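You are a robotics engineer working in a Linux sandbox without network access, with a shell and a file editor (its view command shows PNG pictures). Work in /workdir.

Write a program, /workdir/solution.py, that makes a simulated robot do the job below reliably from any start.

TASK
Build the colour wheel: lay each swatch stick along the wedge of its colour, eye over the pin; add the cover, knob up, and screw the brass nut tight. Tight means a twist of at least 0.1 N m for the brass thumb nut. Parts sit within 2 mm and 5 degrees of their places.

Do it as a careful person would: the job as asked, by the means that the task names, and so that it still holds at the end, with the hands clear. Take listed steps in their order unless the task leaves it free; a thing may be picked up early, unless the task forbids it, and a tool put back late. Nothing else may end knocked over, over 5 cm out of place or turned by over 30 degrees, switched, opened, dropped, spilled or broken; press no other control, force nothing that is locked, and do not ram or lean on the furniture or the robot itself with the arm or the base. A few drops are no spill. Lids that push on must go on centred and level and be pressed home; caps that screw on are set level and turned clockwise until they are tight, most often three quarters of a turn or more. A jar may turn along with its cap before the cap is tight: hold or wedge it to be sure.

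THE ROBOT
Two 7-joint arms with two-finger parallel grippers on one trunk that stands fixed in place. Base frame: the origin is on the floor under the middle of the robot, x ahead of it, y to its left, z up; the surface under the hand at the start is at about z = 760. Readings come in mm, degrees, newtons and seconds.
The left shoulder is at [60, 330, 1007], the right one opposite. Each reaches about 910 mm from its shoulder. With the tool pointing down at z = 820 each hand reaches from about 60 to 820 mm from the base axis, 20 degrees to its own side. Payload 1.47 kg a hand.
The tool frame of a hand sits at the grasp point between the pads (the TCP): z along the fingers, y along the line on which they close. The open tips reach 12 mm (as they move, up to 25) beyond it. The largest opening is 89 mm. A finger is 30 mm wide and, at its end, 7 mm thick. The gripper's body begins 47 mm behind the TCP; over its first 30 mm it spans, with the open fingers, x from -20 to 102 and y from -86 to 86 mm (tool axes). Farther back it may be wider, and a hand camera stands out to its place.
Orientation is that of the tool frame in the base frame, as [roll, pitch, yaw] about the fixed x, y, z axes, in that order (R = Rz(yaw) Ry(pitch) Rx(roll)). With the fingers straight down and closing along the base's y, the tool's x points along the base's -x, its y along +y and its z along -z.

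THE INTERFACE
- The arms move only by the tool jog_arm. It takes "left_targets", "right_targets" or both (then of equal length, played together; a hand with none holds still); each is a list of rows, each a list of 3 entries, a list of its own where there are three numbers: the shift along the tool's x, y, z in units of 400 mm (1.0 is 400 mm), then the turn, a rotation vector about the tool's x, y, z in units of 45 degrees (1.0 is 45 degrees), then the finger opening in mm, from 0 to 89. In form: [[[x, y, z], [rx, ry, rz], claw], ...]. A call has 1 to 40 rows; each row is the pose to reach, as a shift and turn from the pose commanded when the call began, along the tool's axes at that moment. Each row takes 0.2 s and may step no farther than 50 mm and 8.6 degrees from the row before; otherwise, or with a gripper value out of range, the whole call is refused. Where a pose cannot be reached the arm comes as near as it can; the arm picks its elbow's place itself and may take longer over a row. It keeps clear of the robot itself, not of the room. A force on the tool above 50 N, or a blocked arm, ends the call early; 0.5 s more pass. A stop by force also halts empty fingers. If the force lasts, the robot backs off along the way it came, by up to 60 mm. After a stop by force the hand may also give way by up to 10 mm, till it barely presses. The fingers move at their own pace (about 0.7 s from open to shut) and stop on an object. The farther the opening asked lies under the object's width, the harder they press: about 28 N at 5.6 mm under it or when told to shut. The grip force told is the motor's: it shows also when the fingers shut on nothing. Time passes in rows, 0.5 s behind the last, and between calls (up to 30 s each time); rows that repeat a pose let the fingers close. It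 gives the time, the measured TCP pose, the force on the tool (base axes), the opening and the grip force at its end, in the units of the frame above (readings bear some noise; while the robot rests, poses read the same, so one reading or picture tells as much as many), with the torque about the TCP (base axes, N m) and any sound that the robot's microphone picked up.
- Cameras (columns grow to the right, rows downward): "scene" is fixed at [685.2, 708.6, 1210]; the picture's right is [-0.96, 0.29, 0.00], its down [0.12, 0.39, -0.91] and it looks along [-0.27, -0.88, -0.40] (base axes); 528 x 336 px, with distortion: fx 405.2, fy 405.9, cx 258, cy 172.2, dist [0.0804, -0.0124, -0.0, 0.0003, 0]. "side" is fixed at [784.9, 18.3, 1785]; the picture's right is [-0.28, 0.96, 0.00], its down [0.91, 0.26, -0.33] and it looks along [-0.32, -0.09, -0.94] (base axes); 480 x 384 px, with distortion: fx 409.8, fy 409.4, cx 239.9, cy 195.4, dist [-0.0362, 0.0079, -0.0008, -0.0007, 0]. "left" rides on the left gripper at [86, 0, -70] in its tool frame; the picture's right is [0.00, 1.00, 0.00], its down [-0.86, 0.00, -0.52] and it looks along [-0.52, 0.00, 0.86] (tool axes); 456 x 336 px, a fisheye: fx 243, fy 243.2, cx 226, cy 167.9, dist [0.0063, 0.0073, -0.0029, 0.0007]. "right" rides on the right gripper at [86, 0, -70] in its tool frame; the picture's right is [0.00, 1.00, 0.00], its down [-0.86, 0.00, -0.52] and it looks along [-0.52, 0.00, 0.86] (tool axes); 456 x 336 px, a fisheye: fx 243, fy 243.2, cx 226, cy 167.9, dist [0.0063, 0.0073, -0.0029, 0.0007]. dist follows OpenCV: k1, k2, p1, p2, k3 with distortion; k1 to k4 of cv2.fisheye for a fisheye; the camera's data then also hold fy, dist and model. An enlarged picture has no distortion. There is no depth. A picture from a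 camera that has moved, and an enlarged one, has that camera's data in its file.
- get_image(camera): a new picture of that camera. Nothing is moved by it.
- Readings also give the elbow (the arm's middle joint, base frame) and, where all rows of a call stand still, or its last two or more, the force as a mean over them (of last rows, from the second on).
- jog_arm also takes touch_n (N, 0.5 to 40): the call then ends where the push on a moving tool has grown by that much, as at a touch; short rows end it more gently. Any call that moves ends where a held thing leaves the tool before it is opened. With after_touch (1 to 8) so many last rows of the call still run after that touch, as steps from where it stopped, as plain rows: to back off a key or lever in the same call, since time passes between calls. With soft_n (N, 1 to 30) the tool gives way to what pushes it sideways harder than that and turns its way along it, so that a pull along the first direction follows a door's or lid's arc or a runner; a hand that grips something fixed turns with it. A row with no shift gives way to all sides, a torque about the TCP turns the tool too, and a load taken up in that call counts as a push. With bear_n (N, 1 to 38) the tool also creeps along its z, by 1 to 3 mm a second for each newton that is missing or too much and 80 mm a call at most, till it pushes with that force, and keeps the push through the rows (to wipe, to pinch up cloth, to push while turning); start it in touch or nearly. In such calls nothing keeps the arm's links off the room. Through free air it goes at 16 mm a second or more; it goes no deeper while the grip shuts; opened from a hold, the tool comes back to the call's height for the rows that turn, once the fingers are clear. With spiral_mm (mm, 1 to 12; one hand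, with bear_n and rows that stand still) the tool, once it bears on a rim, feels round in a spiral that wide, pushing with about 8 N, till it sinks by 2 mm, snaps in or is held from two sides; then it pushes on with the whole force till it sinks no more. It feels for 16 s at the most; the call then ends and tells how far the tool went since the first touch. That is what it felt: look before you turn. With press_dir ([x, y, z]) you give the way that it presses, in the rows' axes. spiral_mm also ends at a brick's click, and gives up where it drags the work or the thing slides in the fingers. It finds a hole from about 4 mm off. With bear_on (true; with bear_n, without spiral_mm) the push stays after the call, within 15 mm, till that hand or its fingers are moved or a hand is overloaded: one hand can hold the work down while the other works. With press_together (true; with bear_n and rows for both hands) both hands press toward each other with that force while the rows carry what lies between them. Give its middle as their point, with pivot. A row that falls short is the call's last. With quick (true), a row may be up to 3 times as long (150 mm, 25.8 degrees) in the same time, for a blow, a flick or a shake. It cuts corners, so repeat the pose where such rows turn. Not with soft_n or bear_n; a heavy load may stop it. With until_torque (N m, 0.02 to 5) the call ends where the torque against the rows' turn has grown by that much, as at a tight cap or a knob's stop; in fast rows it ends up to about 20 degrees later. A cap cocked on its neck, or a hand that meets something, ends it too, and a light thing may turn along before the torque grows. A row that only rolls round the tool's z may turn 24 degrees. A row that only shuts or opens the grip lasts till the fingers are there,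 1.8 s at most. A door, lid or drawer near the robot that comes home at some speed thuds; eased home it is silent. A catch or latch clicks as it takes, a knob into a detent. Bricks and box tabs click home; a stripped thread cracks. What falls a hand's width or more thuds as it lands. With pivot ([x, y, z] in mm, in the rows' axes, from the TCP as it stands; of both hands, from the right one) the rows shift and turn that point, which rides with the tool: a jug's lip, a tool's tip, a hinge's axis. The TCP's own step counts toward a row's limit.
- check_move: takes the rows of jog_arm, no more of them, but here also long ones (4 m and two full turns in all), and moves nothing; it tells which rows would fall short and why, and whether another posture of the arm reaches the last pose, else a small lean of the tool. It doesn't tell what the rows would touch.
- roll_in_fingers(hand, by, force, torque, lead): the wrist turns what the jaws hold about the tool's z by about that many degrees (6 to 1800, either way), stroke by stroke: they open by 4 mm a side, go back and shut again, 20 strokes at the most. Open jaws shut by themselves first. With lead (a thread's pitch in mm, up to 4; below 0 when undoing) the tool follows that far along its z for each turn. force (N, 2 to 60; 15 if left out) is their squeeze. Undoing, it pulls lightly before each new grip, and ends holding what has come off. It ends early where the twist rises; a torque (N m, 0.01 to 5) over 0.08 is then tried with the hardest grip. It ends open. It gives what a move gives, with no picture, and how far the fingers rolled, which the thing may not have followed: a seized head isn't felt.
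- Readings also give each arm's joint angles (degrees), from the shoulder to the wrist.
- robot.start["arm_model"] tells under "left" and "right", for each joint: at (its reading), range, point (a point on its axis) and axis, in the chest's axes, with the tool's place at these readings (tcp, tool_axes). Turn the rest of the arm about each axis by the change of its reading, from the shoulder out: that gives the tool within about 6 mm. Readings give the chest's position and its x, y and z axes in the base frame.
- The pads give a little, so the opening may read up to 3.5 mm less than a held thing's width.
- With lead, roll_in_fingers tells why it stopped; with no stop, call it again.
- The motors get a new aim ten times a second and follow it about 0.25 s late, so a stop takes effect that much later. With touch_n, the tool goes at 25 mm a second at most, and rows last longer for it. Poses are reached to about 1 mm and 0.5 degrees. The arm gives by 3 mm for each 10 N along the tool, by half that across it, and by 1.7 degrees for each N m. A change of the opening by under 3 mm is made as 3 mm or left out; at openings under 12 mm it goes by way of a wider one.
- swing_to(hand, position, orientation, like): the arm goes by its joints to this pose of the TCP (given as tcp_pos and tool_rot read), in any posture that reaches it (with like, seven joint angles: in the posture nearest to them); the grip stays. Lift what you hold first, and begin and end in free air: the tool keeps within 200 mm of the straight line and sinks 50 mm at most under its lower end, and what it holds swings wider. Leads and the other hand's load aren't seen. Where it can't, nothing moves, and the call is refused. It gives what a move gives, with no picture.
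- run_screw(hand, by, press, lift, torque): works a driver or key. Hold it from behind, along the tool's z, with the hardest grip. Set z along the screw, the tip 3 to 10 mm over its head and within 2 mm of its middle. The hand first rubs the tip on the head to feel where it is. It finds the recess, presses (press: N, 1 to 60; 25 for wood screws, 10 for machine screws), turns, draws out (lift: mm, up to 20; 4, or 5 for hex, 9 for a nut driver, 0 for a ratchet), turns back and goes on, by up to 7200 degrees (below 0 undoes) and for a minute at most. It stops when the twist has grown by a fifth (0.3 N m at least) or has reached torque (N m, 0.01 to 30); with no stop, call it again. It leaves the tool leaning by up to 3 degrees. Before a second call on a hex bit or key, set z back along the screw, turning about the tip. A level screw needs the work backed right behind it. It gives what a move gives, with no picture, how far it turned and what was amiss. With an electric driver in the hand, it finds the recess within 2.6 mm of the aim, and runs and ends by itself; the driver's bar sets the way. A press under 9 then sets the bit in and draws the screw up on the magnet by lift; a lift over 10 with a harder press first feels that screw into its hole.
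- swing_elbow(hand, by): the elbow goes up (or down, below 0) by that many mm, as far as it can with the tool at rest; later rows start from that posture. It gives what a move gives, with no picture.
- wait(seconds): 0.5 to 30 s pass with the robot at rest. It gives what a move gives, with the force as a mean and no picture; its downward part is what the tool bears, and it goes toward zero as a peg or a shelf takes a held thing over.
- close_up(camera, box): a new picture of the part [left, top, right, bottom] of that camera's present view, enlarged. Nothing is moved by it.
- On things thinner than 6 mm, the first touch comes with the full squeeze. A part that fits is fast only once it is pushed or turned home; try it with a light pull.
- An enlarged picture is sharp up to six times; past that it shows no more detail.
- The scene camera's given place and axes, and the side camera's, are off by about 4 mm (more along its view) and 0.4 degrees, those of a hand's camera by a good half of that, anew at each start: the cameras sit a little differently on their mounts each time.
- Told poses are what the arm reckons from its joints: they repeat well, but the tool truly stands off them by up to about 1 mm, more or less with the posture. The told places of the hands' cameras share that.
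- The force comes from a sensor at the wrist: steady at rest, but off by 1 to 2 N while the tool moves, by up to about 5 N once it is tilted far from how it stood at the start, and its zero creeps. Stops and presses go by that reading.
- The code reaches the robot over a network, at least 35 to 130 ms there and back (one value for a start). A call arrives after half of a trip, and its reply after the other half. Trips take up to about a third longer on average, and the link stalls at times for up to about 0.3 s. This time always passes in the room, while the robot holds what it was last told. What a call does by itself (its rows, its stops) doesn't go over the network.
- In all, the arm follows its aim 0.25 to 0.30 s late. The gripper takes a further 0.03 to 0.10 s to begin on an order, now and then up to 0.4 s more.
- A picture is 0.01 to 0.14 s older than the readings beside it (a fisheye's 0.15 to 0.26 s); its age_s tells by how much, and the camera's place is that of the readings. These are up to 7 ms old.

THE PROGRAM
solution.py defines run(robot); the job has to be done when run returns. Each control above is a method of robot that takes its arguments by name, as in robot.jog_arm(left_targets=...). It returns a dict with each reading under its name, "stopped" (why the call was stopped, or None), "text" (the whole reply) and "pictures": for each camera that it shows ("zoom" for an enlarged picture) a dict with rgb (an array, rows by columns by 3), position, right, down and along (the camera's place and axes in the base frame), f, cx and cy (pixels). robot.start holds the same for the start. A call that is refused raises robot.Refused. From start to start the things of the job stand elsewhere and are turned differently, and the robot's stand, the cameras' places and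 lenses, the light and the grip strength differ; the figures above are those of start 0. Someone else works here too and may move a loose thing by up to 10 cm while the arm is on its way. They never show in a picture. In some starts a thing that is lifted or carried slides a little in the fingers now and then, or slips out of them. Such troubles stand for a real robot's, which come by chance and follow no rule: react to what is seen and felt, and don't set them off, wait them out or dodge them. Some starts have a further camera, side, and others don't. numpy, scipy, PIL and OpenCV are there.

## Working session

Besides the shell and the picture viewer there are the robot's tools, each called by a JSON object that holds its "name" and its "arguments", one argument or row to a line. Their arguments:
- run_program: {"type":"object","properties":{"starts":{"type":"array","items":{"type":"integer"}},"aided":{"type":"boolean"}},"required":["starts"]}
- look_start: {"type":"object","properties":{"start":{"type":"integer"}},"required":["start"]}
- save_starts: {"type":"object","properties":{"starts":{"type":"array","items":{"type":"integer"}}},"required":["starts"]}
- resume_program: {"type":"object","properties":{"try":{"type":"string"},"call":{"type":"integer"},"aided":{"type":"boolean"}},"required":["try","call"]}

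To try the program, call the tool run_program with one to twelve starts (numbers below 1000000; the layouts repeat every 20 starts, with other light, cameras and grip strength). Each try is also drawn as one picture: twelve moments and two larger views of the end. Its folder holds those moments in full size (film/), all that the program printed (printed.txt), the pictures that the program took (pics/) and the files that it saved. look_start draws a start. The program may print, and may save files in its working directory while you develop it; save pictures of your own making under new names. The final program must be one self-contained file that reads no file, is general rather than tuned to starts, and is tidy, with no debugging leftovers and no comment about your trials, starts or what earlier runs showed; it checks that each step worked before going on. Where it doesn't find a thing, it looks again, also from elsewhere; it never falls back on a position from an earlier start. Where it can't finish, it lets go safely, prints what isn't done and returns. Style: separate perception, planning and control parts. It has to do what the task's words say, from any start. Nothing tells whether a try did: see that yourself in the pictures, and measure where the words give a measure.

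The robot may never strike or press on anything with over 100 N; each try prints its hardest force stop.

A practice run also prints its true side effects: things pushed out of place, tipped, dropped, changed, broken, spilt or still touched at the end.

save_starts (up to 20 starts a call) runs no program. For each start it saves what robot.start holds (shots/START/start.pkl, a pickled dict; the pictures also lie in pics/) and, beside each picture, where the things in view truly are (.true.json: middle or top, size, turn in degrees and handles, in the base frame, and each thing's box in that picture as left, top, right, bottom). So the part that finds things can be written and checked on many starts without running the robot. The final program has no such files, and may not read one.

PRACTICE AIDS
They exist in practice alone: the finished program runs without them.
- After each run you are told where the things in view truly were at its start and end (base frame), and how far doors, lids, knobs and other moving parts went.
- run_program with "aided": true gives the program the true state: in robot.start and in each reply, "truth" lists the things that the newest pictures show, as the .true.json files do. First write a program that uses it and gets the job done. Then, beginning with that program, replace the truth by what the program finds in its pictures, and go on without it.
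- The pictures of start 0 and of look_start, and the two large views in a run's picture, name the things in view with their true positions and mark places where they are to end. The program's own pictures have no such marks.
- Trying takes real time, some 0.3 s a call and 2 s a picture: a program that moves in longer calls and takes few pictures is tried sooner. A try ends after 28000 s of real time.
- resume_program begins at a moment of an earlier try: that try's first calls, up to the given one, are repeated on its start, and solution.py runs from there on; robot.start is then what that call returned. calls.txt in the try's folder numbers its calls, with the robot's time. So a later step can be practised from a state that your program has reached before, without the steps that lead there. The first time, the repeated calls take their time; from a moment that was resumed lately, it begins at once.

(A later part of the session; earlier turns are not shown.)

{"name": "run_program", "arguments": {
  "starts": [1,2,3,4,5,8,9,13,15,18,19,10],
  "aided": true
}}

```text
start 1: the program ran to its end; ended at 82 s after 61 calls; force stops 0; side effects: none; picture: runs/012_start1/film.png
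truly, at the start (base frame, mm): colour wheel base middle [581.0, -168.0, 787.0], turned 170.0 degrees; red swatch stick middle [513.0, -445.0, 778.0], turned 164.0 degrees; orange swatch stick middle [508.0, 96.0, 778.0], turned 175.0 degrees; yellow swatch stick middle [547.0, -330.0, 778.0], turned 164.0 degrees; green swatch stick middle [501.0, 16.0, 778.0], turned 175.0 degrees; teal swatch stick middle [491.0, -522.0, 778.0], turned 164.0 degrees; blue swatch stick middle [516.0, 175.0, 778.0], turned 175.0 degrees; purple swatch stick middle [524.0, -407.0, 778.0], turned 164.0 degrees; pink swatch stick middle [497.0, -24.0, 778.0], turned 175.0 degrees; white swatch stick middle [512.0, 135.0, 778.0], turned 175.0 degrees; grey swatch stick middle [502.0, -483.0, 778.0], turned 164.0 degrees; black swatch stick middle [505.0, 56.0, 778.0], turned 175.0 degrees; brown swatch stick middle [536.0, -368.0, 778.0], turned 164.0 degrees; round hub cover middle [602.0, 100.0, 777.0], turned 9.0 degrees; brass thumb nut middle [643.0, -442.0, 771.0], turned 86.0 degrees; left colour wheel parts board middle [536.0, 73.0, 768.0], turned -95.0 degrees
truly, at the end (base frame, mm): colour wheel base middle [581.0, -168.0, 787.0], turned 170.0 degrees; red swatch stick middle [513.0, -445.0, 778.0], turned 164.0 degrees; orange swatch stick middle [508.0, 96.0, 778.0], turned 175.0 degrees; yellow swatch stick middle [547.0, -330.0, 778.0], turned 164.0 degrees; green swatch stick middle [501.0, 16.0, 778.0], turned 175.0 degrees; teal swatch stick middle [491.0, -522.0, 778.0], turned 164.0 degrees; blue swatch stick middle [516.0, 175.0, 778.0], turned 175.0 degrees; purple swatch stick middle [524.0, -407.0, 778.0], turned 164.0 degrees; pink swatch stick middle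 [497.0, -24.0, 778.0], turned 175.0 degrees; white swatch stick middle [512.0, 135.0, 778.0], turned 175.0 degrees; grey swatch stick middle [502.0, -483.0, 778.0], turned 164.0 degrees; black swatch stick middle [505.0, 56.0, 778.0], turned 175.0 degrees; brown swatch stick middle [536.0, -368.0, 778.0], turned 164.0 degrees; round hub cover middle [602.0, 100.0, 777.0], turned 9.0 degrees; brass thumb nut middle [643.0, -442.0, 771.0], turned 86.0 degrees; right colour wheel parts board middle [547.0, -434.0, 768.0], turned -106.0 degrees
truly, parts that move: electric nail file switch turns from -12 (shut) to 12 (open) degrees: -12 at the start, -12 to -12 on the way, -12 at the end
swing left [  9.5  -0.9  -6.  102.2  -0.8  63.7   3.8] (np.float64(0.5412592291455692), np.float64(0.2906386691029789)) None
swing right [ -8.2   3.3  -9.7  97.3   5.8  65.  -19.5] (np.float64(0.6411951576458321), np.float64(0.31622772989363707)) None

start 2: the program ran to its end; ended at 78 s after 61 calls; force stops 0; side effects: none; picture: runs/012_start2/film.png
truly, at the start (base frame, mm): colour wheel base middle [625.0, -205.0, 787.0], turned 129.0 degrees; red swatch stick middle [538.0, -466.0, 778.0], turned -178.0 degrees; orange swatch stick middle [540.0, 75.0, 778.0], turned -177.0 degrees; yellow swatch stick middle [533.0, -346.0, 778.0], turned -178.0 degrees; green swatch stick middle [545.0, -5.0, 778.0], turned -177.0 degrees; teal swatch stick middle [541.0, -546.0, 778.0], turned -178.0 degrees; blue swatch stick middle [536.0, 155.0, 778.0], turned -177.0 degrees; purple swatch stick middle [536.0, -426.0, 778.0], turned -178.0 degrees; pink swatch stick middle [547.0, -45.0, 778.0], turned -177.0 degrees; white swatch stick middle [538.0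, 115.0, 778.0], turned -177.0 degrees; grey swatch stick middle [539.0, -506.0, 778.0], turned -178.0 degrees; black swatch stick middle [543.0, 35.0, 778.0], turned -177.0 degrees; brown swatch stick middle [534.0, -386.0, 778.0], turned -178.0 degrees; round hub cover middle [655.0, 151.0, 777.0], turned -142.0 degrees; brass thumb nut middle [638.0, -459.0, 774.0], turned -100.0 degrees; left colour wheel parts board middle [571.0, 56.0, 768.0], turned -87.0 degrees
truly, at the end (base frame, mm): colour wheel base middle [625.0, -205.0, 787.0], turned 129.0 degrees; red swatch stick middle [538.0, -466.0, 778.0], turned -178.0 degrees; orange swatch stick middle [540.0, 75.0, 778.0], turned -177.0 degrees; yellow swatch stick middle [533.0, -346.0, 778.0], turned -178.0 degrees; green swatch stick middle [545.0, -5.0, 778.0], turned -177.0 degrees; teal swatch stick middle [541.0, -546.0, 778.0], turned -178.0 degrees; blue swatch stick middle [536.0, 155.0, 778.0], turned -177.0 degrees; purple swatch stick middle [536.0, -426.0, 778.0], turned -178.0 degrees; pink swatch stick middle [547.0, -45.0, 778.0], turned -177.0 degrees; white swatch stick middle [538.0, 115.0, 778.0], turned -177.0 degrees; grey swatch stick middle [539.0, -506.0, 778.0], turned -178.0 degrees; black swatch stick middle [543.0, 35.0, 778.0], turned -177.0 degrees; brown swatch stick middle [534.0, -386.0, 778.0], turned -178.0 degrees; round hub cover middle [655.0, 151.0, 777.0], turned -142.0 degrees; brass thumb nut middle [638.0, -459.0, 774.0], turned -100.0 degrees; right colour wheel parts board middle [566.0, -445.0, 768.0], turned -88.0 degrees
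truly, parts that move: electric nail file switch turns from -12 (shut) to 12 (open) degrees: -12 at the start, -12 to -12 on the way, -12 at the end
swing left [  8.7  -0.9  -5.1 102.5  -0.9  63.4   3.8] (np.float64(0.6828074277491741), np.float64(0.22360677504511886)) None
swing right [ -5.7   3.7 -12.1  96.8   5.8  65.6 -19.5] (np.float64(0.5506411579040911), np.float64(0.15760860240312655)) None
   TXT ['right hand out of reach, approached as far as the arm can: row 2 (row 2: joint 6 at its end (1 is at the shoulder); short by 18.0 mm and 1.0 degrees)']
   TXT ['right hand out of reach, approached as far as the arm can: row 5 (row 5: joint 6 at its end (1 is at the shoulder); short by 34.0 mm and 7.0 degrees)']

start 3: the program ran to its end; ended at 78 s after 61 calls; force stops 0; side effects: none; picture: runs/012_start3/film.png
truly, at the start (base frame, mm): colour wheel base middle [706.0, -100.0, 787.0], turned -42.0 degrees; red swatch stick middle [684.0, -389.0, 778.0], turned 177.0 degrees; orange swatch stick middle [668.0, 214.0, 778.0], turned -170.0 degrees; yellow swatch stick middle [689.0, -269.0, 778.0], turned 177.0 degrees; green swatch stick middle [682.0, 135.0, 778.0], turned -170.0 degrees; teal swatch stick middle [680.0, -469.0, 778.0], turned 177.0 degrees; blue swatch stick middle [654.0, 293.0, 778.0], turned -170.0 degrees; purple swatch stick middle [685.0, -349.0, 778.0], turned 177.0 degrees; pink swatch stick middle [689.0, 96.0, 778.0], turned -170.0 degrees; white swatch stick middle [661.0, 254.0, 778.0], turned -170.0 degrees; grey swatch stick middle [682.0, -429.0, 778.0], turned 177.0 degrees; black swatch stick middle [675.0, 175.0, 778.0], turned -170.0 degrees; brown swatch stick middle [687.0, -309.0,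 778.0], turned 177.0 degrees; round hub cover middle [763.0, 261.0, 777.0], turned -26.0 degrees; brass thumb nut middle [753.0, -496.0, 774.0], turned -22.0 degrees
truly, at the end (base frame, mm): colour wheel base middle [706.0, -100.0, 787.0], turned -42.0 degrees; red swatch stick middle [684.0, -389.0, 778.0], turned 177.0 degrees; orange swatch stick middle [668.0, 214.0, 778.0], turned -170.0 degrees; yellow swatch stick middle [689.0, -269.0, 778.0], turned 177.0 degrees; green swatch stick middle [682.0, 135.0, 778.0], turned -170.0 degrees; teal swatch stick middle [680.0, -469.0, 778.0], turned 177.0 degrees; blue swatch stick middle [654.0, 293.0, 778.0], turned -170.0 degrees; purple swatch stick middle [685.0, -349.0, 778.0], turned 177.0 degrees; pink swatch stick middle [689.0, 96.0, 778.0], turned -170.0 degrees; white swatch stick middle [661.0, 254.0, 778.0], turned -170.0 degrees; grey swatch stick middle [682.0, -429.0, 778.0], turned 177.0 degrees; black swatch stick middle [675.0, 175.0, 778.0], turned -170.0 degrees; brown swatch stick middle [687.0, -309.0, 778.0], turned 177.0 degrees; round hub cover middle [763.0, 261.0, 777.0], turned -26.0 degrees; brass thumb nut middle [753.0, -496.0, 774.0], turned -22.0 degrees; right colour wheel parts board middle [714.0, -370.0, 768.0], turned -93.0 degrees
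swing left [ 10.8  -0.9  -7.1 102.4  -1.2  63.6   4. ] (np.float64(0.33750169948818065), np.float64(0.10000000000000782)) None
swing right [-29.9   3.7  13.   96.8   3.8  65.5 -18.2] (np.float64(0.34502870062227914), np.float64(0.3162277298936385)) None
   TXT ['right hand out of reach, approached as far as the arm can: row 2 (row 2: the arm is stretched; short by 2.0 mm and 3.0 degrees)']
   TXT ['right hand out of reach, approached as far as the arm can: row 1 (row 1: the arm is stretched; short by 24.0 mm and 0.0 degrees)']
   TXT ['right hand out of reach, approached as far as the arm can: row 6 (row 6: joint 6 at its end (1 is at the shoulder); short by 33.0 mm and 2.0 degrees)']

start 4: the program ran to its end; ended at 75 s after 57 calls; force stops 0; side effects: none; picture: runs/012_start4/film.png
truly, at the start (base frame, mm): colour wheel base middle [694.0, -220.0, 787.0], turned 54.0 degrees; red swatch stick middle [696.0, -493.0, 778.0], turned 175.0 degrees; orange swatch stick middle [733.0, 113.0, 778.0], turned 171.0 degrees; yellow swatch stick middle [707.0, -373.0, 778.0], turned 175.0 degrees; green swatch stick middle [721.0, 34.0, 778.0], turned 171.0 degrees; teal swatch stick middle [689.0, -573.0, 778.0], turned 175.0 degrees; blue swatch stick middle [745.0, 192.0, 778.0], turned 171.0 degrees; purple swatch stick middle [700.0, -453.0, 778.0], turned 175.0 degrees; pink swatch stick middle [715.0, -6.0, 778.0], turned 171.0 degrees; white swatch stick middle [739.0, 152.0, 778.0], turned 171.0 degrees; grey swatch stick middle [693.0, -533.0, 778.0], turned 175.0 degrees; black swatch stick middle [727.0, 73.0, 778.0], turned 171.0 degrees; brown swatch stick middle [704.0, -413.0, 778.0], turned 175.0 degrees; round hub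 cover middle [807.0, -40.0, 777.0], turned -107.0 degrees; brass thumb nut middle [828.0, -356.0, 772.0], turned -176.0 degrees
truly, at the end (base frame, mm): colour wheel base middle [785.0, -262.0, 787.0], turned 56.0 degrees; red swatch stick middle [696.0, -493.0, 778.0], turned 175.0 degrees; orange swatch stick middle [733.0, 113.0, 778.0], turned 171.0 degrees; yellow swatch stick middle [707.0, -373.0, 778.0], turned 175.0 degrees; green swatch stick middle [721.0, 34.0, 778.0], turned 171.0 degrees; teal swatch stick middle [689.0, -573.0, 778.0], turned 175.0 degrees; blue swatch stick middle [745.0, 192.0, 778.0], turned 171.0 degrees; purple swatch stick middle [700.0, -453.0, 778.0], turned 175.0 degrees; pink swatch stick middle [715.0, -6.0, 778.0], turned 171.0 degrees; white swatch stick middle [739.0, 152.0, 778.0], turned 171.0 degrees; grey swatch stick middle [693.0, -533.0, 778.0], turned 175.0 degrees; black swatch stick middle [727.0, 73.0, 778.0], turned 171.0 degrees; brown swatch stick middle [704.0, -413.0, 778.0], turned 175.0 degrees; round hub cover middle [807.0, -40.0, 777.0], turned -107.0 degrees; brass thumb nut middle [828.0, -356.0, 772.0], turned -176.0 degrees; right colour wheel parts board middle [727.0, -476.0, 768.0], turned -95.0 degrees
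swing left [ -4.   -0.9   7.5 102.2  -0.8  63.8   3.6] (np.float64(0.6728427910682161), np.float64(0.1414213472624321)) None
swing right [-20.6   3.4   3.3  97.1   4.8  65.2 -18.7] (np.float64(0.5868523327403218), np.float64(0.19911611868999354)) None
   TXT ['left hand out of reach, approached as far as the arm can: row 4 (row 4: the arm is stretched; short by 24.0 mm and 2.0 degrees)']
  resync 1.0 0.54
  resync 1.36 0.53
  resync 1.58 0.4

start 5: the program ran to its end; ended at 81 s after 61 calls; force stops 0; side effects: none; picture: runs/012_start5/film.png
truly, at the start (base frame, mm): colour wheel base middle [656.0, -78.0, 787.0], turned -33.0 degrees; red swatch stick middle [635.0, -372.0, 778.0], turned -173.0 degrees; orange swatch stick middle [584.0, 191.0, 778.0], turned 179.0 degrees; yellow swatch stick middle [621.0, -253.0, 778.0], turned -173.0 degrees; green swatch stick middle [582.0, 111.0, 778.0], turned 179.0 degrees; teal swatch stick middle [644.0, -451.0, 778.0], turned -173.0 degrees; blue swatch stick middle [586.0, 271.0, 778.0], turned 179.0 degrees; purple swatch stick middle [630.0, -332.0, 778.0], turned -173.0 degrees; pink swatch stick middle [581.0, 71.0, 778.0], turned 179.0 degrees; white swatch stick middle [585.0, 231.0, 778.0], turned 179.0 degrees; grey swatch stick middle [639.0, -412.0, 778.0], turned -173.0 degrees; black swatch stick middle [583.0, 151.0, 778.0], turned 179.0 degrees; brown swatch stick middle [626.0, -292.0, 778.0], turned -173.0 degrees; round hub cover middle [707.0, 180.0, 776.0], turned -35.0 degrees; brass thumb nut middle [629.0, -501.0, 767.0], turned 88.0 degrees; right colour wheel parts board middle [662.0, -349.0, 768.0], turned -83.0 degrees
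truly, at the end (base frame, mm): colour wheel base middle [656.0, -78.0, 787.0], turned -33.0 degrees; red swatch stick middle [635.0, -372.0, 778.0], turned -173.0 degrees; orange swatch stick middle [584.0, 191.0, 778.0], turned 179.0 degrees; yellow swatch stick middle [621.0, -253.0, 778.0], turned -173.0 degrees; green swatch stick middle [582.0, 111.0, 778.0], turned 179.0 degrees; teal swatch stick middle [644.0, -451.0, 778.0], turned -173.0 degrees; blue swatch stick middle [586.0, 271.0, 778.0], turned 179.0 degrees; purple swatch stick middle [630.0, -332.0, 778.0], turned -173.0 degrees; pink swatch stick middle [581.0, 71.0, 778.0], turned 179.0 degrees; white swatch stick middle [585.0, 231.0, 778.0], turned 179.0 degrees; grey swatch stick middle [639.0, -412.0, 778.0], turned -173.0 degrees; black swatch stick middle [583.0, 151.0, 778.0], turned 179.0 degrees; brown swatch stick middle [626.0, -292.0, 778.0], turned -173.0 degrees; round hub cover middle [707.0, 180.0, 776.0], turned -35.0 degrees; brass thumb nut middle [629.0, -501.0, 767.0], turned 88.0 degrees; left colour wheel parts board middle [613.0, 170.0, 768.0], turned -91.0 degrees
swing left [ 16.2  -0.9 -12.5 102.4  -1.4  63.7   4.3] (np.float64(0.4939008804467528), np.float64(0.18750870261282304)) None
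swing right [ -6.1   3.7 -11.9  96.9   6.1  65.5 -19.5] (np.float64(0.8809157362061617), np.float64(0.445067796296094)) None

start 8: the program ran to its end; ended at 77 s after 59 calls; force stops 0; side effects: none; picture: runs/012_start8/film.png
truly, at the start (base frame, mm): colour wheel base middle [701.0, -132.0, 787.0], turned 143.0 degrees; red swatch stick middle [645.0, -442.0, 778.0], turned -178.0 degrees; orange swatch stick middle [664.0, 143.0, 778.0], turned -179.0 degrees; yellow swatch stick middle [640.0, -322.0, 778.0], turned -178.0 degrees; green swatch stick middle [665.0, 63.0, 778.0], turned -179.0 degrees; teal swatch stick middle [649.0, -522.0, 778.0], turned -178.0 degrees; blue swatch stick middle [663.0, 223.0, 778.0], turned -179.0 degrees; purple swatch stick middle [644.0, -402.0, 778.0], turned -178.0 degrees; pink swatch stick middle [665.0, 23.0, 778.0], turned -179.0 degrees; white swatch stick middle [663.0, 183.0, 778.0], turned -179.0 degrees; grey swatch stick middle [647.0, -482.0, 778.0], turned -178.0 degrees; black swatch stick middle [664.0, 103.0, 778.0], turned -179.0 degrees; brown swatch stick middle [642.0, -362.0, 778.0], turned -178.0 degrees; round hub cover middle [789.0, 169.0, 775.0], turned 19.0 degrees; brass thumb nut middle [755.0, -283.0, 771.0], turned -141.0 degrees; left colour wheel parts board middle [693.0, 123.0, 768.0], turned -89.0 degrees
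truly, at the end (base frame, mm): colour wheel base middle [701.0, -132.0, 787.0], turned 143.0 degrees; red swatch stick middle [645.0, -442.0, 778.0], turned -178.0 degrees; orange swatch stick middle [664.0, 143.0, 778.0], turned -179.0 degrees; yellow swatch stick middle [640.0, -322.0, 778.0], turned -178.0 degrees; green swatch stick middle [665.0, 63.0, 778.0], turned -179.0 degrees; teal swatch stick middle [649.0, -522.0, 778.0], turned -178.0 degrees; blue swatch stick middle [663.0, 223.0, 778.0], turned -179.0 degrees; purple swatch stick middle [644.0, -402.0, 778.0], turned -178.0 degrees; pink swatch stick middle [665.0, 23.0, 778.0], turned -179.0 degrees; white swatch stick middle [663.0, 183.0, 778.0], turned -179.0 degrees; grey swatch stick middle [647.0, -482.0, 778.0], turned -178.0 degrees; black swatch stick middle [664.0, 103.0, 778.0], turned -179.0 degrees; brown swatch stick middle [642.0, -362.0, 778.0], turned -178.0 degrees; round hub cover middle [789.0, 169.0, 775.0], turned 19.0 degrees; brass thumb nut middle [755.0, -283.0, 771.0], turned -141.0 degrees; right colour wheel parts board middle [674.0, -421.0, 768.0], turned -88.0 degrees
swing left [ 18.6  -0.9 -14.9 102.3  -1.3  63.7   4.2] (np.float64(0.13711554474379894), np.float64(0.14142134726243213)) None
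swing right [ -9.3   3.6  -8.5  96.9   5.7  65.4 -19.4] (np.float64(0.753257756582453), np.float64(0.19911611868999354)) None

start 9: the program ran to its end; ended at 79 s after 59 calls; force stops 0; side effects: none; picture: runs/012_start9/film.png
truly, at the start (base frame, mm): colour wheel base middle [706.0, -121.0, 787.0], turned 117.0 degrees; red swatch stick middle [632.0, -415.0, 778.0], turned 180.0 degrees; orange swatch stick middle [658.0, 178.0, 778.0], turned -167.0 degrees; yellow swatch stick middle [632.0, -295.0, 778.0], turned 180.0 degrees; green swatch stick middle [677.0, 100.0, 778.0], turned -167.0 degrees; teal swatch stick middle [632.0, -495.0, 778.0], turned 180.0 degrees; blue swatch stick middle [640.0, 255.0, 778.0], turned -167.0 degrees; purple swatch stick middle [632.0, -375.0, 778.0], turned 180.0 degrees; pink swatch stick middle [686.0, 61.0, 778.0], turned -167.0 degrees; white swatch stick middle [649.0, 217.0, 778.0], turned -167.0 degrees; grey swatch stick middle [632.0, -455.0, 778.0], turned 180.0 degrees; black swatch stick middle [667.0, 139.0, 778.0], turned -167.0 degrees; brown swatch stick middle [632.0, -335.0, 778.0], turned 180.0 degrees; round hub cover middle [791.0, 47.0, 775.0], turned -68.0 degrees; brass thumb nut middle [756.0, -405.0, 771.0], turned -36.0 degrees; left colour wheel parts board middle [691.0, 165.0, 768.0], turned -77.0 degrees
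truly, at the end (base frame, mm): colour wheel base middle [706.0, -121.0, 787.0], turned 117.0 degrees; red swatch stick middle [632.0, -415.0, 778.0], turned 180.0 degrees; orange swatch stick middle [658.0, 178.0, 778.0], turned -167.0 degrees; yellow swatch stick middle [632.0, -295.0, 778.0], turned 180.0 degrees; green swatch stick middle [677.0, 100.0, 778.0], turned -167.0 degrees; teal swatch stick middle [632.0, -495.0, 778.0], turned 180.0 degrees; blue swatch stick middle [640.0, 255.0, 778.0], turned -167.0 degrees; purple swatch stick middle [632.0, -375.0, 778.0], turned 180.0 degrees; pink swatch stick middle [686.0, 61.0, 778.0], turned -167.0 degrees; white swatch stick middle [649.0, 217.0, 778.0], turned -167.0 degrees; grey swatch stick middle [632.0, -455.0, 778.0], turned 180.0 degrees; black swatch stick middle [667.0, 139.0, 778.0], turned -167.0 degrees; brown swatch stick middle [632.0, -335.0, 778.0], turned 180.0 degrees; round hub cover middle [791.0, 47.0, 775.0], turned -68.0 degrees; brass thumb nut middle [756.0, -405.0, 771.0], turned -36.0 degrees; right colour wheel parts board middle [661.0, -395.0, 768.0], turned -90.0 degrees
swing left [ -3.8  -1.    7.3 102.4  -0.8  63.7   4. ] (np.float64(0.19464200763712508), np.float64(0.3302162256524322)) None
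swing right [ -9.5   3.4  -8.1  97.2   5.4  65.1 -19.1] (np.float64(0.28850713565988856), np.float64(0.1)) None

start 13: the program ran to its end; ended at 85 s after 61 calls; force stops 0; side effects: none; picture: runs/012_start13/film.png
truly, at the start (base frame, mm): colour wheel base middle [582.0, -13.0, 787.0], turned -67.0 degrees; red swatch stick middle [565.0, -311.0, 778.0], turned 177.0 degrees; orange swatch stick middle [568.0, 314.0, 778.0], turned 167.0 degrees; yellow swatch stick middle [572.0, -191.0, 778.0], turned 177.0 degrees; green swatch stick middle [550.0, 236.0, 778.0], turned 167.0 degrees; teal swatch stick middle [560.0, -391.0, 778.0], turned 177.0 degrees; blue swatch stick middle [586.0, 392.0, 778.0], turned 167.0 degrees; purple swatch stick middle [567.0, -271.0, 778.0], turned 177.0 degrees; pink swatch stick middle [541.0, 197.0, 778.0], turned 167.0 degrees; white swatch stick middle [577.0, 353.0, 778.0], turned 167.0 degrees; grey swatch stick middle [563.0, -351.0, 778.0], turned 177.0 degrees; black swatch stick middle [559.0, 275.0, 778.0], turned 167.0 degrees; brown swatch stick middle [570.0, -231.0, 778.0], turned 177.0 degrees; round hub cover middle [658.0, 152.0, 776.0], turned 163.0 degrees; brass thumb nut middle [681.0, -267.0, 774.0], turned -90.0 degrees; left colour wheel parts board middle [592.0, 288.0, 768.0], turned -103.0 degrees
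truly, at the end (base frame, mm): colour wheel base middle [582.0, -13.0, 787.0], turned -67.0 degrees; red swatch stick middle [565.0, -311.0, 778.0], turned 177.0 degrees; orange swatch stick middle [568.0, 314.0, 778.0], turned 167.0 degrees; yellow swatch stick middle [572.0, -191.0, 778.0], turned 177.0 degrees; green swatch stick middle [550.0, 236.0, 778.0], turned 167.0 degrees; teal swatch stick middle [560.0, -391.0, 778.0], turned 177.0 degrees; blue swatch stick middle [586.0, 392.0, 778.0], turned 167.0 degrees; purple swatch stick middle [567.0, -271.0, 778.0], turned 177.0 degrees; pink swatch stick middle [541.0, 197.0, 778.0], turned 167.0 degrees; white swatch stick middle [577.0, 353.0, 778.0], turned 167.0 degrees; grey swatch stick middle [563.0, -351.0, 778.0], turned 177.0 degrees; black swatch stick middle [559.0, 275.0, 778.0], turned 167.0 degrees; brown swatch stick middle [570.0, -231.0, 778.0], turned 177.0 degrees; round hub cover middle [658.0, 152.0, 776.0], turned 163.0 degrees; brass thumb nut middle [681.0, -267.0, 774.0], turned -90.0 degrees; left colour wheel parts board middle [592.0, 288.0, 768.0], turned -103.0 degrees
swing left [ 12.3  -1.1  -8.6 102.6  -1.5  63.4   4.2] (np.float64(0.6136063631734645), np.float64(0.22360677504513143)) None
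swing right [ -3.9   3.6 -14.   97.    5.8  65.3 -19.4] (np.float64(0.9590341582199142), np.float64(0.2651773365759647)) None

start 15: the program ran to its end; ended at 81 s after 61 calls; force stops 0; side effects: none; picture: runs/012_start15/film.png
truly, at the start (base frame, mm): colour wheel base middle [532.0, -89.0, 787.0], turned -99.0 degrees; red swatch stick middle [486.0, -393.0, 778.0], turned 176.0 degrees; orange swatch stick middle [482.0, 200.0, 778.0], turned -179.0 degrees; yellow swatch stick middle [494.0, -273.0, 778.0], turned 176.0 degrees; green swatch stick middle [483.0, 120.0, 778.0], turned -179.0 degrees; teal swatch stick middle [481.0, -473.0, 778.0], turned 176.0 degrees; blue swatch stick middle [481.0, 280.0, 778.0], turned -179.0 degrees; purple swatch stick middle [489.0, -353.0, 778.0], turned 176.0 degrees; pink swatch stick middle [484.0, 80.0, 778.0], turned -179.0 degrees; white swatch stick middle [482.0, 240.0, 778.0], turned -179.0 degrees; grey swatch stick middle [484.0, -433.0, 778.0], turned 176.0 degrees; black swatch stick middle [483.0, 160.0, 778.0], turned -179.0 degrees; brown swatch stick middle [491.0, -313.0, 778.0], turned 176.0 degrees; round hub cover middle [590.0, 64.0, 777.0], turned -83.0 degrees; brass thumb nut middle [612.0, -304.0, 772.0], turned -24.0 degrees; right colour wheel parts board middle [517.0, -375.0, 768.0], turned -94.0 degrees
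truly, at the end (base frame, mm): colour wheel base middle [532.0, -89.0, 787.0], turned -99.0 degrees; red swatch stick middle [486.0, -393.0, 778.0], turned 176.0 degrees; orange swatch stick middle [482.0, 200.0, 778.0], turned -179.0 degrees; yellow swatch stick middle [494.0, -273.0, 778.0], turned 176.0 degrees; green swatch stick middle [483.0, 120.0, 778.0], turned -179.0 degrees; teal swatch stick middle [481.0, -473.0, 778.0], turned 176.0 degrees; blue swatch stick middle [481.0, 280.0, 778.0], turned -179.0 degrees; purple swatch stick middle [489.0, -353.0, 778.0], turned 176.0 degrees; pink swatch stick middle [484.0, 80.0, 778.0], turned -179.0 degrees; white swatch stick middle [482.0, 240.0, 778.0], turned -179.0 degrees; grey swatch stick middle [484.0, -433.0, 778.0], turned 176.0 degrees; black swatch stick middle [483.0, 160.0, 778.0], turned -179.0 degrees; brown swatch stick middle [491.0, -313.0, 778.0], turned 176.0 degrees; round hub cover middle [590.0, 64.0, 777.0], turned -83.0 degrees; brass thumb nut middle [612.0, -304.0, 772.0], turned -24.0 degrees; right colour wheel parts board middle [517.0, -375.0, 768.0], turned -94.0 degrees
truly, parts that move: sanding bit turns from 0 (shut) to 360 (open) degrees: -0 at the start, -0 to -0 on the way, -0 at the end
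swing left [ 10.8  -0.7  -7.2 102.1  -1.2  63.8   4.2] (np.float64(0.6858475515115321), np.float64(0.22360677504512924)) None
swing right [-17.4   3.4   0.   97.2   4.8  65.  -18.8] (np.float64(0.6024883697500089), np.float64(0.1875985893597083)) None
   TXT ['right hand out of reach, approached as far as the arm can: row 6 (row 6: joint 1, 6 at its end (1 is at the shoulder); short by 12.0 mm and 2.0 degrees)']

start 18: the program ran to its end; ended at 78 s after 59 calls; force stops 0; side effects: none; picture: runs/012_start18/film.png
truly, at the start (base frame, mm): colour wheel base middle [733.0, -116.0, 787.0], turned 32.0 degrees; red swatch stick middle [652.0, -416.0, 778.0], turned 164.0 degrees; orange swatch stick middle [689.0, 164.0, 778.0], turned 177.0 degrees; yellow swatch stick middle [684.0, -301.0, 778.0], turned 164.0 degrees; green swatch stick middle [685.0, 84.0, 778.0], turned 177.0 degrees; teal swatch stick middle [630.0, -493.0, 778.0], turned 164.0 degrees; blue swatch stick middle [694.0, 244.0, 778.0], turned 177.0 degrees; purple swatch stick middle [663.0, -378.0, 778.0], turned 164.0 degrees; pink swatch stick middle [683.0, 44.0, 778.0], turned 177.0 degrees; white swatch stick middle [692.0, 204.0, 778.0], turned 177.0 degrees; grey swatch stick middle [641.0, -455.0, 778.0], turned 164.0 degrees; black swatch stick middle [687.0, 124.0, 778.0], turned 177.0 degrees; brown swatch stick middle [673.0, -340.0, 778.0], turned 164.0 degrees; round hub cover middle [783.0, 162.0, 777.0], turned -7.0 degrees; brass thumb nut middle [790.0, -368.0, 772.0], turned -13.0 degrees; left colour wheel parts board middle [718.0, 142.0, 768.0], turned -93.0 degrees
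truly, at the end (base frame, mm): colour wheel base middle [733.0, -116.0, 787.0], turned 32.0 degrees; red swatch stick middle [652.0, -416.0, 778.0], turned 164.0 degrees; orange swatch stick middle [689.0, 164.0, 778.0], turned 177.0 degrees; yellow swatch stick middle [684.0, -301.0, 778.0], turned 164.0 degrees; green swatch stick middle [685.0, 84.0, 778.0], turned 177.0 degrees; teal swatch stick middle [630.0, -493.0, 778.0], turned 164.0 degrees; blue swatch stick middle [694.0, 244.0, 778.0], turned 177.0 degrees; purple swatch stick middle [663.0, -378.0, 778.0], turned 164.0 degrees; pink swatch stick middle [683.0, 44.0, 778.0], turned 177.0 degrees; white swatch stick middle [692.0, 204.0, 778.0], turned 177.0 degrees; grey swatch stick middle [641.0, -455.0, 778.0], turned 164.0 degrees; black swatch stick middle [687.0, 124.0, 778.0], turned 177.0 degrees; brown swatch stick middle [673.0, -340.0, 778.0], turned 164.0 degrees; round hub cover middle [783.0, 162.0, 777.0], turned -7.0 degrees; brass thumb nut middle [790.0, -368.0, 772.0], turned -13.0 degrees; right colour wheel parts board middle [685.0, -405.0, 768.0], turned -106.0 degrees
swing left [  9.   -0.9  -5.5 102.4  -0.8  63.6   3.9] (np.float64(0.7504907509934102), np.float64(0.31454988368157905)) None
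swing right [-22.1   3.3   5.   97.4   4.6  64.8 -18.7] (np.float64(0.5995851774267383), np.float64(0.23407239159705612)) None
   TXT ['right hand out of reach, approached as far as the arm can: row 1 (row 1: the arm is stretched; short by 2.0 mm and 3.0 degrees)']
   TXT ['right hand out of reach, approached as far as the arm can: row 2 (row 2: the arm is stretched; short by 31.0 mm and 0.0 degrees)']
   TXT ['right hand out of reach, approached as far as the arm can: row 6 (row 6: joint 6 at its end (1 is at the shoulder); short by 7.0 mm and 1.0 degrees)']

start 19: the program ran to its end; ended at 83 s after 61 calls; force stops 0; side effects: none; picture: runs/012_start19/film.png
truly, at the start (base frame, mm): colour wheel base middle [728.0, -32.0, 787.0], turned -149.0 degrees; red swatch stick middle [642.0, -362.0, 778.0], turned -176.0 degrees; orange swatch stick middle [670.0, 242.0, 778.0], turned -179.0 degrees; yellow swatch stick middle [635.0, -243.0, 778.0], turned -176.0 degrees; green swatch stick middle [671.0, 162.0, 778.0], turned -179.0 degrees; teal swatch stick middle [647.0, -442.0, 778.0], turned -176.0 degrees; blue swatch stick middle [668.0, 322.0, 778.0], turned -179.0 degrees; purple swatch stick middle [640.0, -322.0, 778.0], turned -176.0 degrees; pink swatch stick middle [672.0, 122.0, 778.0], turned -179.0 degrees; white swatch stick middle [669.0, 282.0, 778.0], turned -179.0 degrees; grey swatch stick middle [645.0, -402.0, 778.0], turned -176.0 degrees; black swatch stick middle [671.0, 202.0, 778.0], turned -179.0 degrees; brown swatch stick middle [637.0, -282.0, 778.0], turned -176.0 degrees; round hub cover middle [795.0, 297.0, 775.0], turned -136.0 degrees; brass thumb nut middle [708.0, -295.0, 774.0], turned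 -131.0 degrees
truly, at the end (base frame, mm): colour wheel base middle [728.0, -32.0, 787.0], turned -149.0 degrees; red swatch stick middle [642.0, -362.0, 778.0], turned -176.0 degrees; orange swatch stick middle [670.0, 242.0, 778.0], turned -179.0 degrees; yellow swatch stick middle [635.0, -243.0, 778.0], turned -176.0 degrees; green swatch stick middle [671.0, 162.0, 778.0], turned -179.0 degrees; teal swatch stick middle [647.0, -442.0, 778.0], turned -176.0 degrees; blue swatch stick middle [668.0, 322.0, 778.0], turned -179.0 degrees; purple swatch stick middle [640.0, -322.0, 778.0], turned -176.0 degrees; pink swatch stick middle [672.0, 122.0, 778.0], turned -179.0 degrees; white swatch stick middle [669.0, 282.0, 778.0], turned -179.0 degrees; grey swatch stick middle [645.0, -402.0, 778.0], turned -176.0 degrees; black swatch stick middle [671.0, 202.0, 778.0], turned -179.0 degrees; brown swatch stick middle [637.0, -282.0, 778.0], turned -176.0 degrees; round hub cover middle [795.0, 297.0, 775.0], turned -136.0 degrees; brass thumb nut middle [708.0, -295.0, 774.0], turned -131.0 degrees; right colour wheel parts board middle [670.0, -341.0, 768.0], turned -86.0 degrees
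swing left [ 10.2  -0.8  -6.6 102.2  -1.2  63.8   4. ] (np.float64(0.6084439969047091), np.float64(0.2000000000000003)) None
swing right [-28.9   3.7  12.1  96.8   3.9  65.6 -18.1] (np.float64(0.33750169948818065), np.float64(0.31622772989363956)) None
   TXT ['right hand out of reach, approached as far as the arm can: row 5 (row 5: the arm is stretched; short by 2.0 mm and 3.0 degrees)']
   TXT ['right hand out of reach, approached as far as the arm can: row 1 (row 1: the arm is stretched; short by 20.0 mm and 0.0 degrees)']
   TXT ['right hand out of reach, approached as far as the arm can: row 8 (row 8: joint 6 at its end (1 is at the shoulder); short by 37.0 mm and 5.0 degrees)']

start 10: the program ran to its end; ended at 79 s after 59 calls; force stops 0; side effects: none; picture: runs/012_start10/film.png
truly, at the start (base frame, mm): colour wheel base middle [713.0, -103.0, 787.0], turned -47.0 degrees; red swatch stick middle [642.0, -403.0, 778.0], turned 173.0 degrees; orange swatch stick middle [692.0, 206.0, 778.0], turned 165.0 degrees; yellow swatch stick middle [657.0, -284.0, 778.0], turned 173.0 degrees; green swatch stick middle [671.0, 128.0, 778.0], turned 165.0 degrees; teal swatch stick middle [632.0, -483.0, 778.0], turned 173.0 degrees; blue swatch stick middle [714.0, 283.0, 778.0], turned 165.0 degrees; purple swatch stick middle [647.0, -364.0, 778.0], turned 173.0 degrees; pink swatch stick middle [661.0, 90.0, 778.0], turned 165.0 degrees; white swatch stick middle [703.0, 244.0, 778.0], turned 165.0 degrees; grey swatch stick middle [637.0, -443.0, 778.0], turned 173.0 degrees; black swatch stick middle [682.0, 167.0, 778.0], turned 165.0 degrees; brown swatch stick middle [652.0, -324.0, 778.0], turned 173.0 degrees; round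 hub cover middle [792.0, 104.0, 776.0], turned -106.0 degrees; brass thumb nut middle [799.0, -348.0, 767.0], turned -58.0 degrees; left colour wheel parts board middle [715.0, 178.0, 768.0], turned -105.0 degrees
truly, at the end (base frame, mm): colour wheel base middle [713.0, -103.0, 787.0], turned -47.0 degrees; red swatch stick middle [642.0, -403.0, 778.0], turned 173.0 degrees; orange swatch stick middle [692.0, 206.0, 778.0], turned 165.0 degrees; yellow swatch stick middle [657.0, -284.0, 778.0], turned 173.0 degrees; green swatch stick middle [671.0, 128.0, 778.0], turned 165.0 degrees; teal swatch stick middle [632.0, -483.0, 778.0], turned 173.0 degrees; blue swatch stick middle [714.0, 283.0, 778.0], turned 165.0 degrees; purple swatch stick middle [647.0, -364.0, 778.0], turned 173.0 degrees; pink swatch stick middle [661.0, 90.0, 778.0], turned 165.0 degrees; white swatch stick middle [703.0, 244.0, 778.0], turned 165.0 degrees; grey swatch stick middle [637.0, -443.0, 778.0], turned 173.0 degrees; black swatch stick middle [682.0, 167.0, 778.0], turned 165.0 degrees; brown swatch stick middle [652.0, -324.0, 778.0], turned 173.0 degrees; round hub cover middle [792.0, 104.0, 776.0], turned -106.0 degrees; brass thumb nut middle [799.0, -348.0, 767.0], turned -58.0 degrees; right colour wheel parts board middle [674.0, -387.0, 768.0], turned -97.0 degrees
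swing left [ 14.7  -1.  -10.9 102.4  -1.5  63.7   4.4] (np.float64(0.4040252063011361), np.float64(0.31734127640957166)) None
swing right [-17.7   3.6   0.4  96.9   4.8  65.4 -18.5] (np.float64(0.3056956270879525), np.float64(0.35294744892554597)) None
```

```bash
cd /workdir; ls; ls src dev runs; cat src/a_geometry.py; cat dev/ctl.py
```

```text
dev
mont.py
pics
runs
shots
solution.py
src
start0
summ.py
tmp
dev:
base.py
camlib.py
ctl.py
p1.py
p2.py
p3.py
p4.py
p5.py
p6.py
p7.py
p8.py
p9.py
showlog.py
tile.py

runs:
002_start1
003_start0
004_start0
005_start0
006_start0
007_start0
008_start0
009_start0
010_start0
011_start0
012_start1
012_start10
012_start13
012_start15
012_start18
012_start19
012_start2
012_start3
012_start4
012_start5
012_start8
012_start9

src:
a_geometry.py
"""Builds the colour wheel: twelve swatch sticks, the hub cover and the brass thumb nut.

Lengths are in mm and angles in degrees; poses are 4 x 4 matrices in the base frame.
"""
from dataclasses import dataclass, field

import cv2
import numpy as np
from scipy import ndimage
from scipy.optimize import least_squares, linear_sum_assignment
from scipy.spatial.transform import Rotation


# ======================================================================================
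# Geometry
# ======================================================================================

def make_pose(position=(0, 0, 0), rotation=None):
    pose = np.eye(4)
    pose[:3, 3] = position
    if rotation is not None:
        pose[:3, :3] = rotation
    return pose


def shift(x=0.0, y=0.0, z=0.0):
    return make_pose((x, y, z))


def turn(axis, angle):
    return make_pose(rotation=Rotation.from_euler(axis, angle, degrees=True).as_matrix())


def twist(vector):
    """Pose from a shift and a rotation vector."""
    return make_pose(vector[:3], Rotation.from_rotvec(vector[3:], degrees=True).as_matrix())


def untwist(pose):
    return np.r_[pose[:3, 3], Rotation.from_matrix(pose[:3, :3]).as_rotvec(degrees=True)]


def inverse(pose):
    return make_pose(-pose[:3, :3].T @ pose[:3, 3], pose[:3, :3].T)


def apply(pose, points):
    return np.asarray(points, float) @ pose[:3, :3].T + pose[:3, 3]


def gap(a, b):
    """Distance and angle between two poses."""
    step = untwist(inverse(a) @ b)
    return np.linalg.norm(step[:3]), np.linalg.norm(step[3:])


def heading(vector):
    return np.degrees(np.arctan2(vector[1], vector[0]))


def direction(angle):
    angle = np.radians(angle)
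    return np.stack([np.cos(angle), np.sin(angle), np.zeros_like(angle)], axis=-1)


def wrap(angle):
    return (angle + 180.0) % 360.0 - 180.0


def tilt_of(pose):
    return np.degrees(np.arccos(np.clip(pose[2, 2], -1, 1)))


def flat_pose(position, yaw):
    return make_pose(position) @ turn("z", yaw)


def levelled(pose):
    return flat_pose(pose[:3, 3], heading(pose[:3, 0]))


def tool_pose(position, yaw, lean=0.0):
    """Tool pointing down with its camera toward yaw; lean swings the fingertips toward yaw."""
    return flat_pose(position, yaw) @ turn("y", -lean) @ turn("x", 180)
import pickle
MOUNT = np.array([86.0, 0.0, -70.0])
SHOULDER={'left':np.array([60,330,1007.]),'right':np.array([60,-330,1007.])}
LOG=[]
class Arm:
    def __init__(self, robot, side):
        self.robot, self.side = robot, side
        self.read(robot.start); self.aim=self.pose.copy(); self.opening=89.0
    def read(self, reply):
        g=lambda n: reply[f"{self.side}_{n}"]
        self.pose=make_pose(g('tcp_pos'),Rotation.from_euler('xyz',g('tool_rot'),degrees=True).as_matrix())
        self.width=g('width'); self.force=np.array(reply.get(f'{self.side}_mean force',g('wrist_force'))); self.joints=np.array(g('joint angles')); self.reply=reply
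    def move(self,*targets,opening=None,step=40.0,swing=8.0,settle=2,loaded=False,**options):
        if opening is not None: self.opening=float(opening)
        d,a=gap(self.aim,self.pose)
        if not loaded and (d>1.2 or a>0.5): print('  resync',round(d,2),round(a,2)); self.aim=self.pose.copy()
        path=[]; at=self.aim
        for t in targets or [self.aim]:
            v=untwist(inverse(at)@t); n=int(max(1,np.ceil(np.linalg.norm(v[:3])/step),np.ceil(np.linalg.norm(v[3:])/swing)))
            path+=[at@twist(v*k/n) for k in range(1,n+1)]; at=t
        path+=[at]*settle
        for i in range(0,len(path),40):
            part=path[i:i+40]
            rows=[[(v[:3]/400).tolist(),(v[3:]/45).tolist(),self.opening] for v in (untwist(inverse(self.aim)@p) for p in part)]
            reply=self.robot.jog_arm(**{f'{self.side}_targets':rows},**options); self.read(reply)
            ex=[l for l in reply['text'].split('\n') if not l.startswith(('left_','right_','chest','clock','left joints','right joints'))]
            if ex: print('   TXT',ex)
            if reply['stopped'] or 'out of reach' in reply['text']:
                self.aim=self.pose.copy(); return False
            self.aim=part[-1]
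        return True
    def swing(self,t,like=(0,10,0,100,0,70,0)):
        r=self.robot.swing_to(hand=self.side,position=t[:3,3].tolist(),orientation=Rotation.from_matrix(t[:3,:3]).as_euler('xyz',degrees=True).tolist(),like=list(like))
        self.read(r); self.aim=t.copy(); print('swing',self.side,self.joints,gap(self.aim,self.pose),r['stopped'])
    def wait(self,s=0.5):
        self.read(self.robot.wait(seconds=s))
    def snap(self,tag,box=None):
        r=self.robot.close_up(camera=self.side,box=[int(b) for b in box]) if box is not None else self.robot.get_image(camera=self.side)
        p=list(r['pictures'].values())[0]
        LOG.append(dict(tag=tag,side=self.side,box=box,pic=p,pose=self.pose.copy(),aim=self.aim.copy(),width=self.width,truth=r.get('truth'),joints=self.joints))
        return r
def truth(rep): return {t['name']:t for t in rep['truth']}
def cam_pose(target,dist,yaw,lean):
    T=tool_pose((0,0,0),yaw,lean); along=T[:3,:3]@np.array([-0.517,0,0.856])
    T[:3,3]=np.array(target)-along*dist-T[:3,:3]@MOUNT
    return T
```

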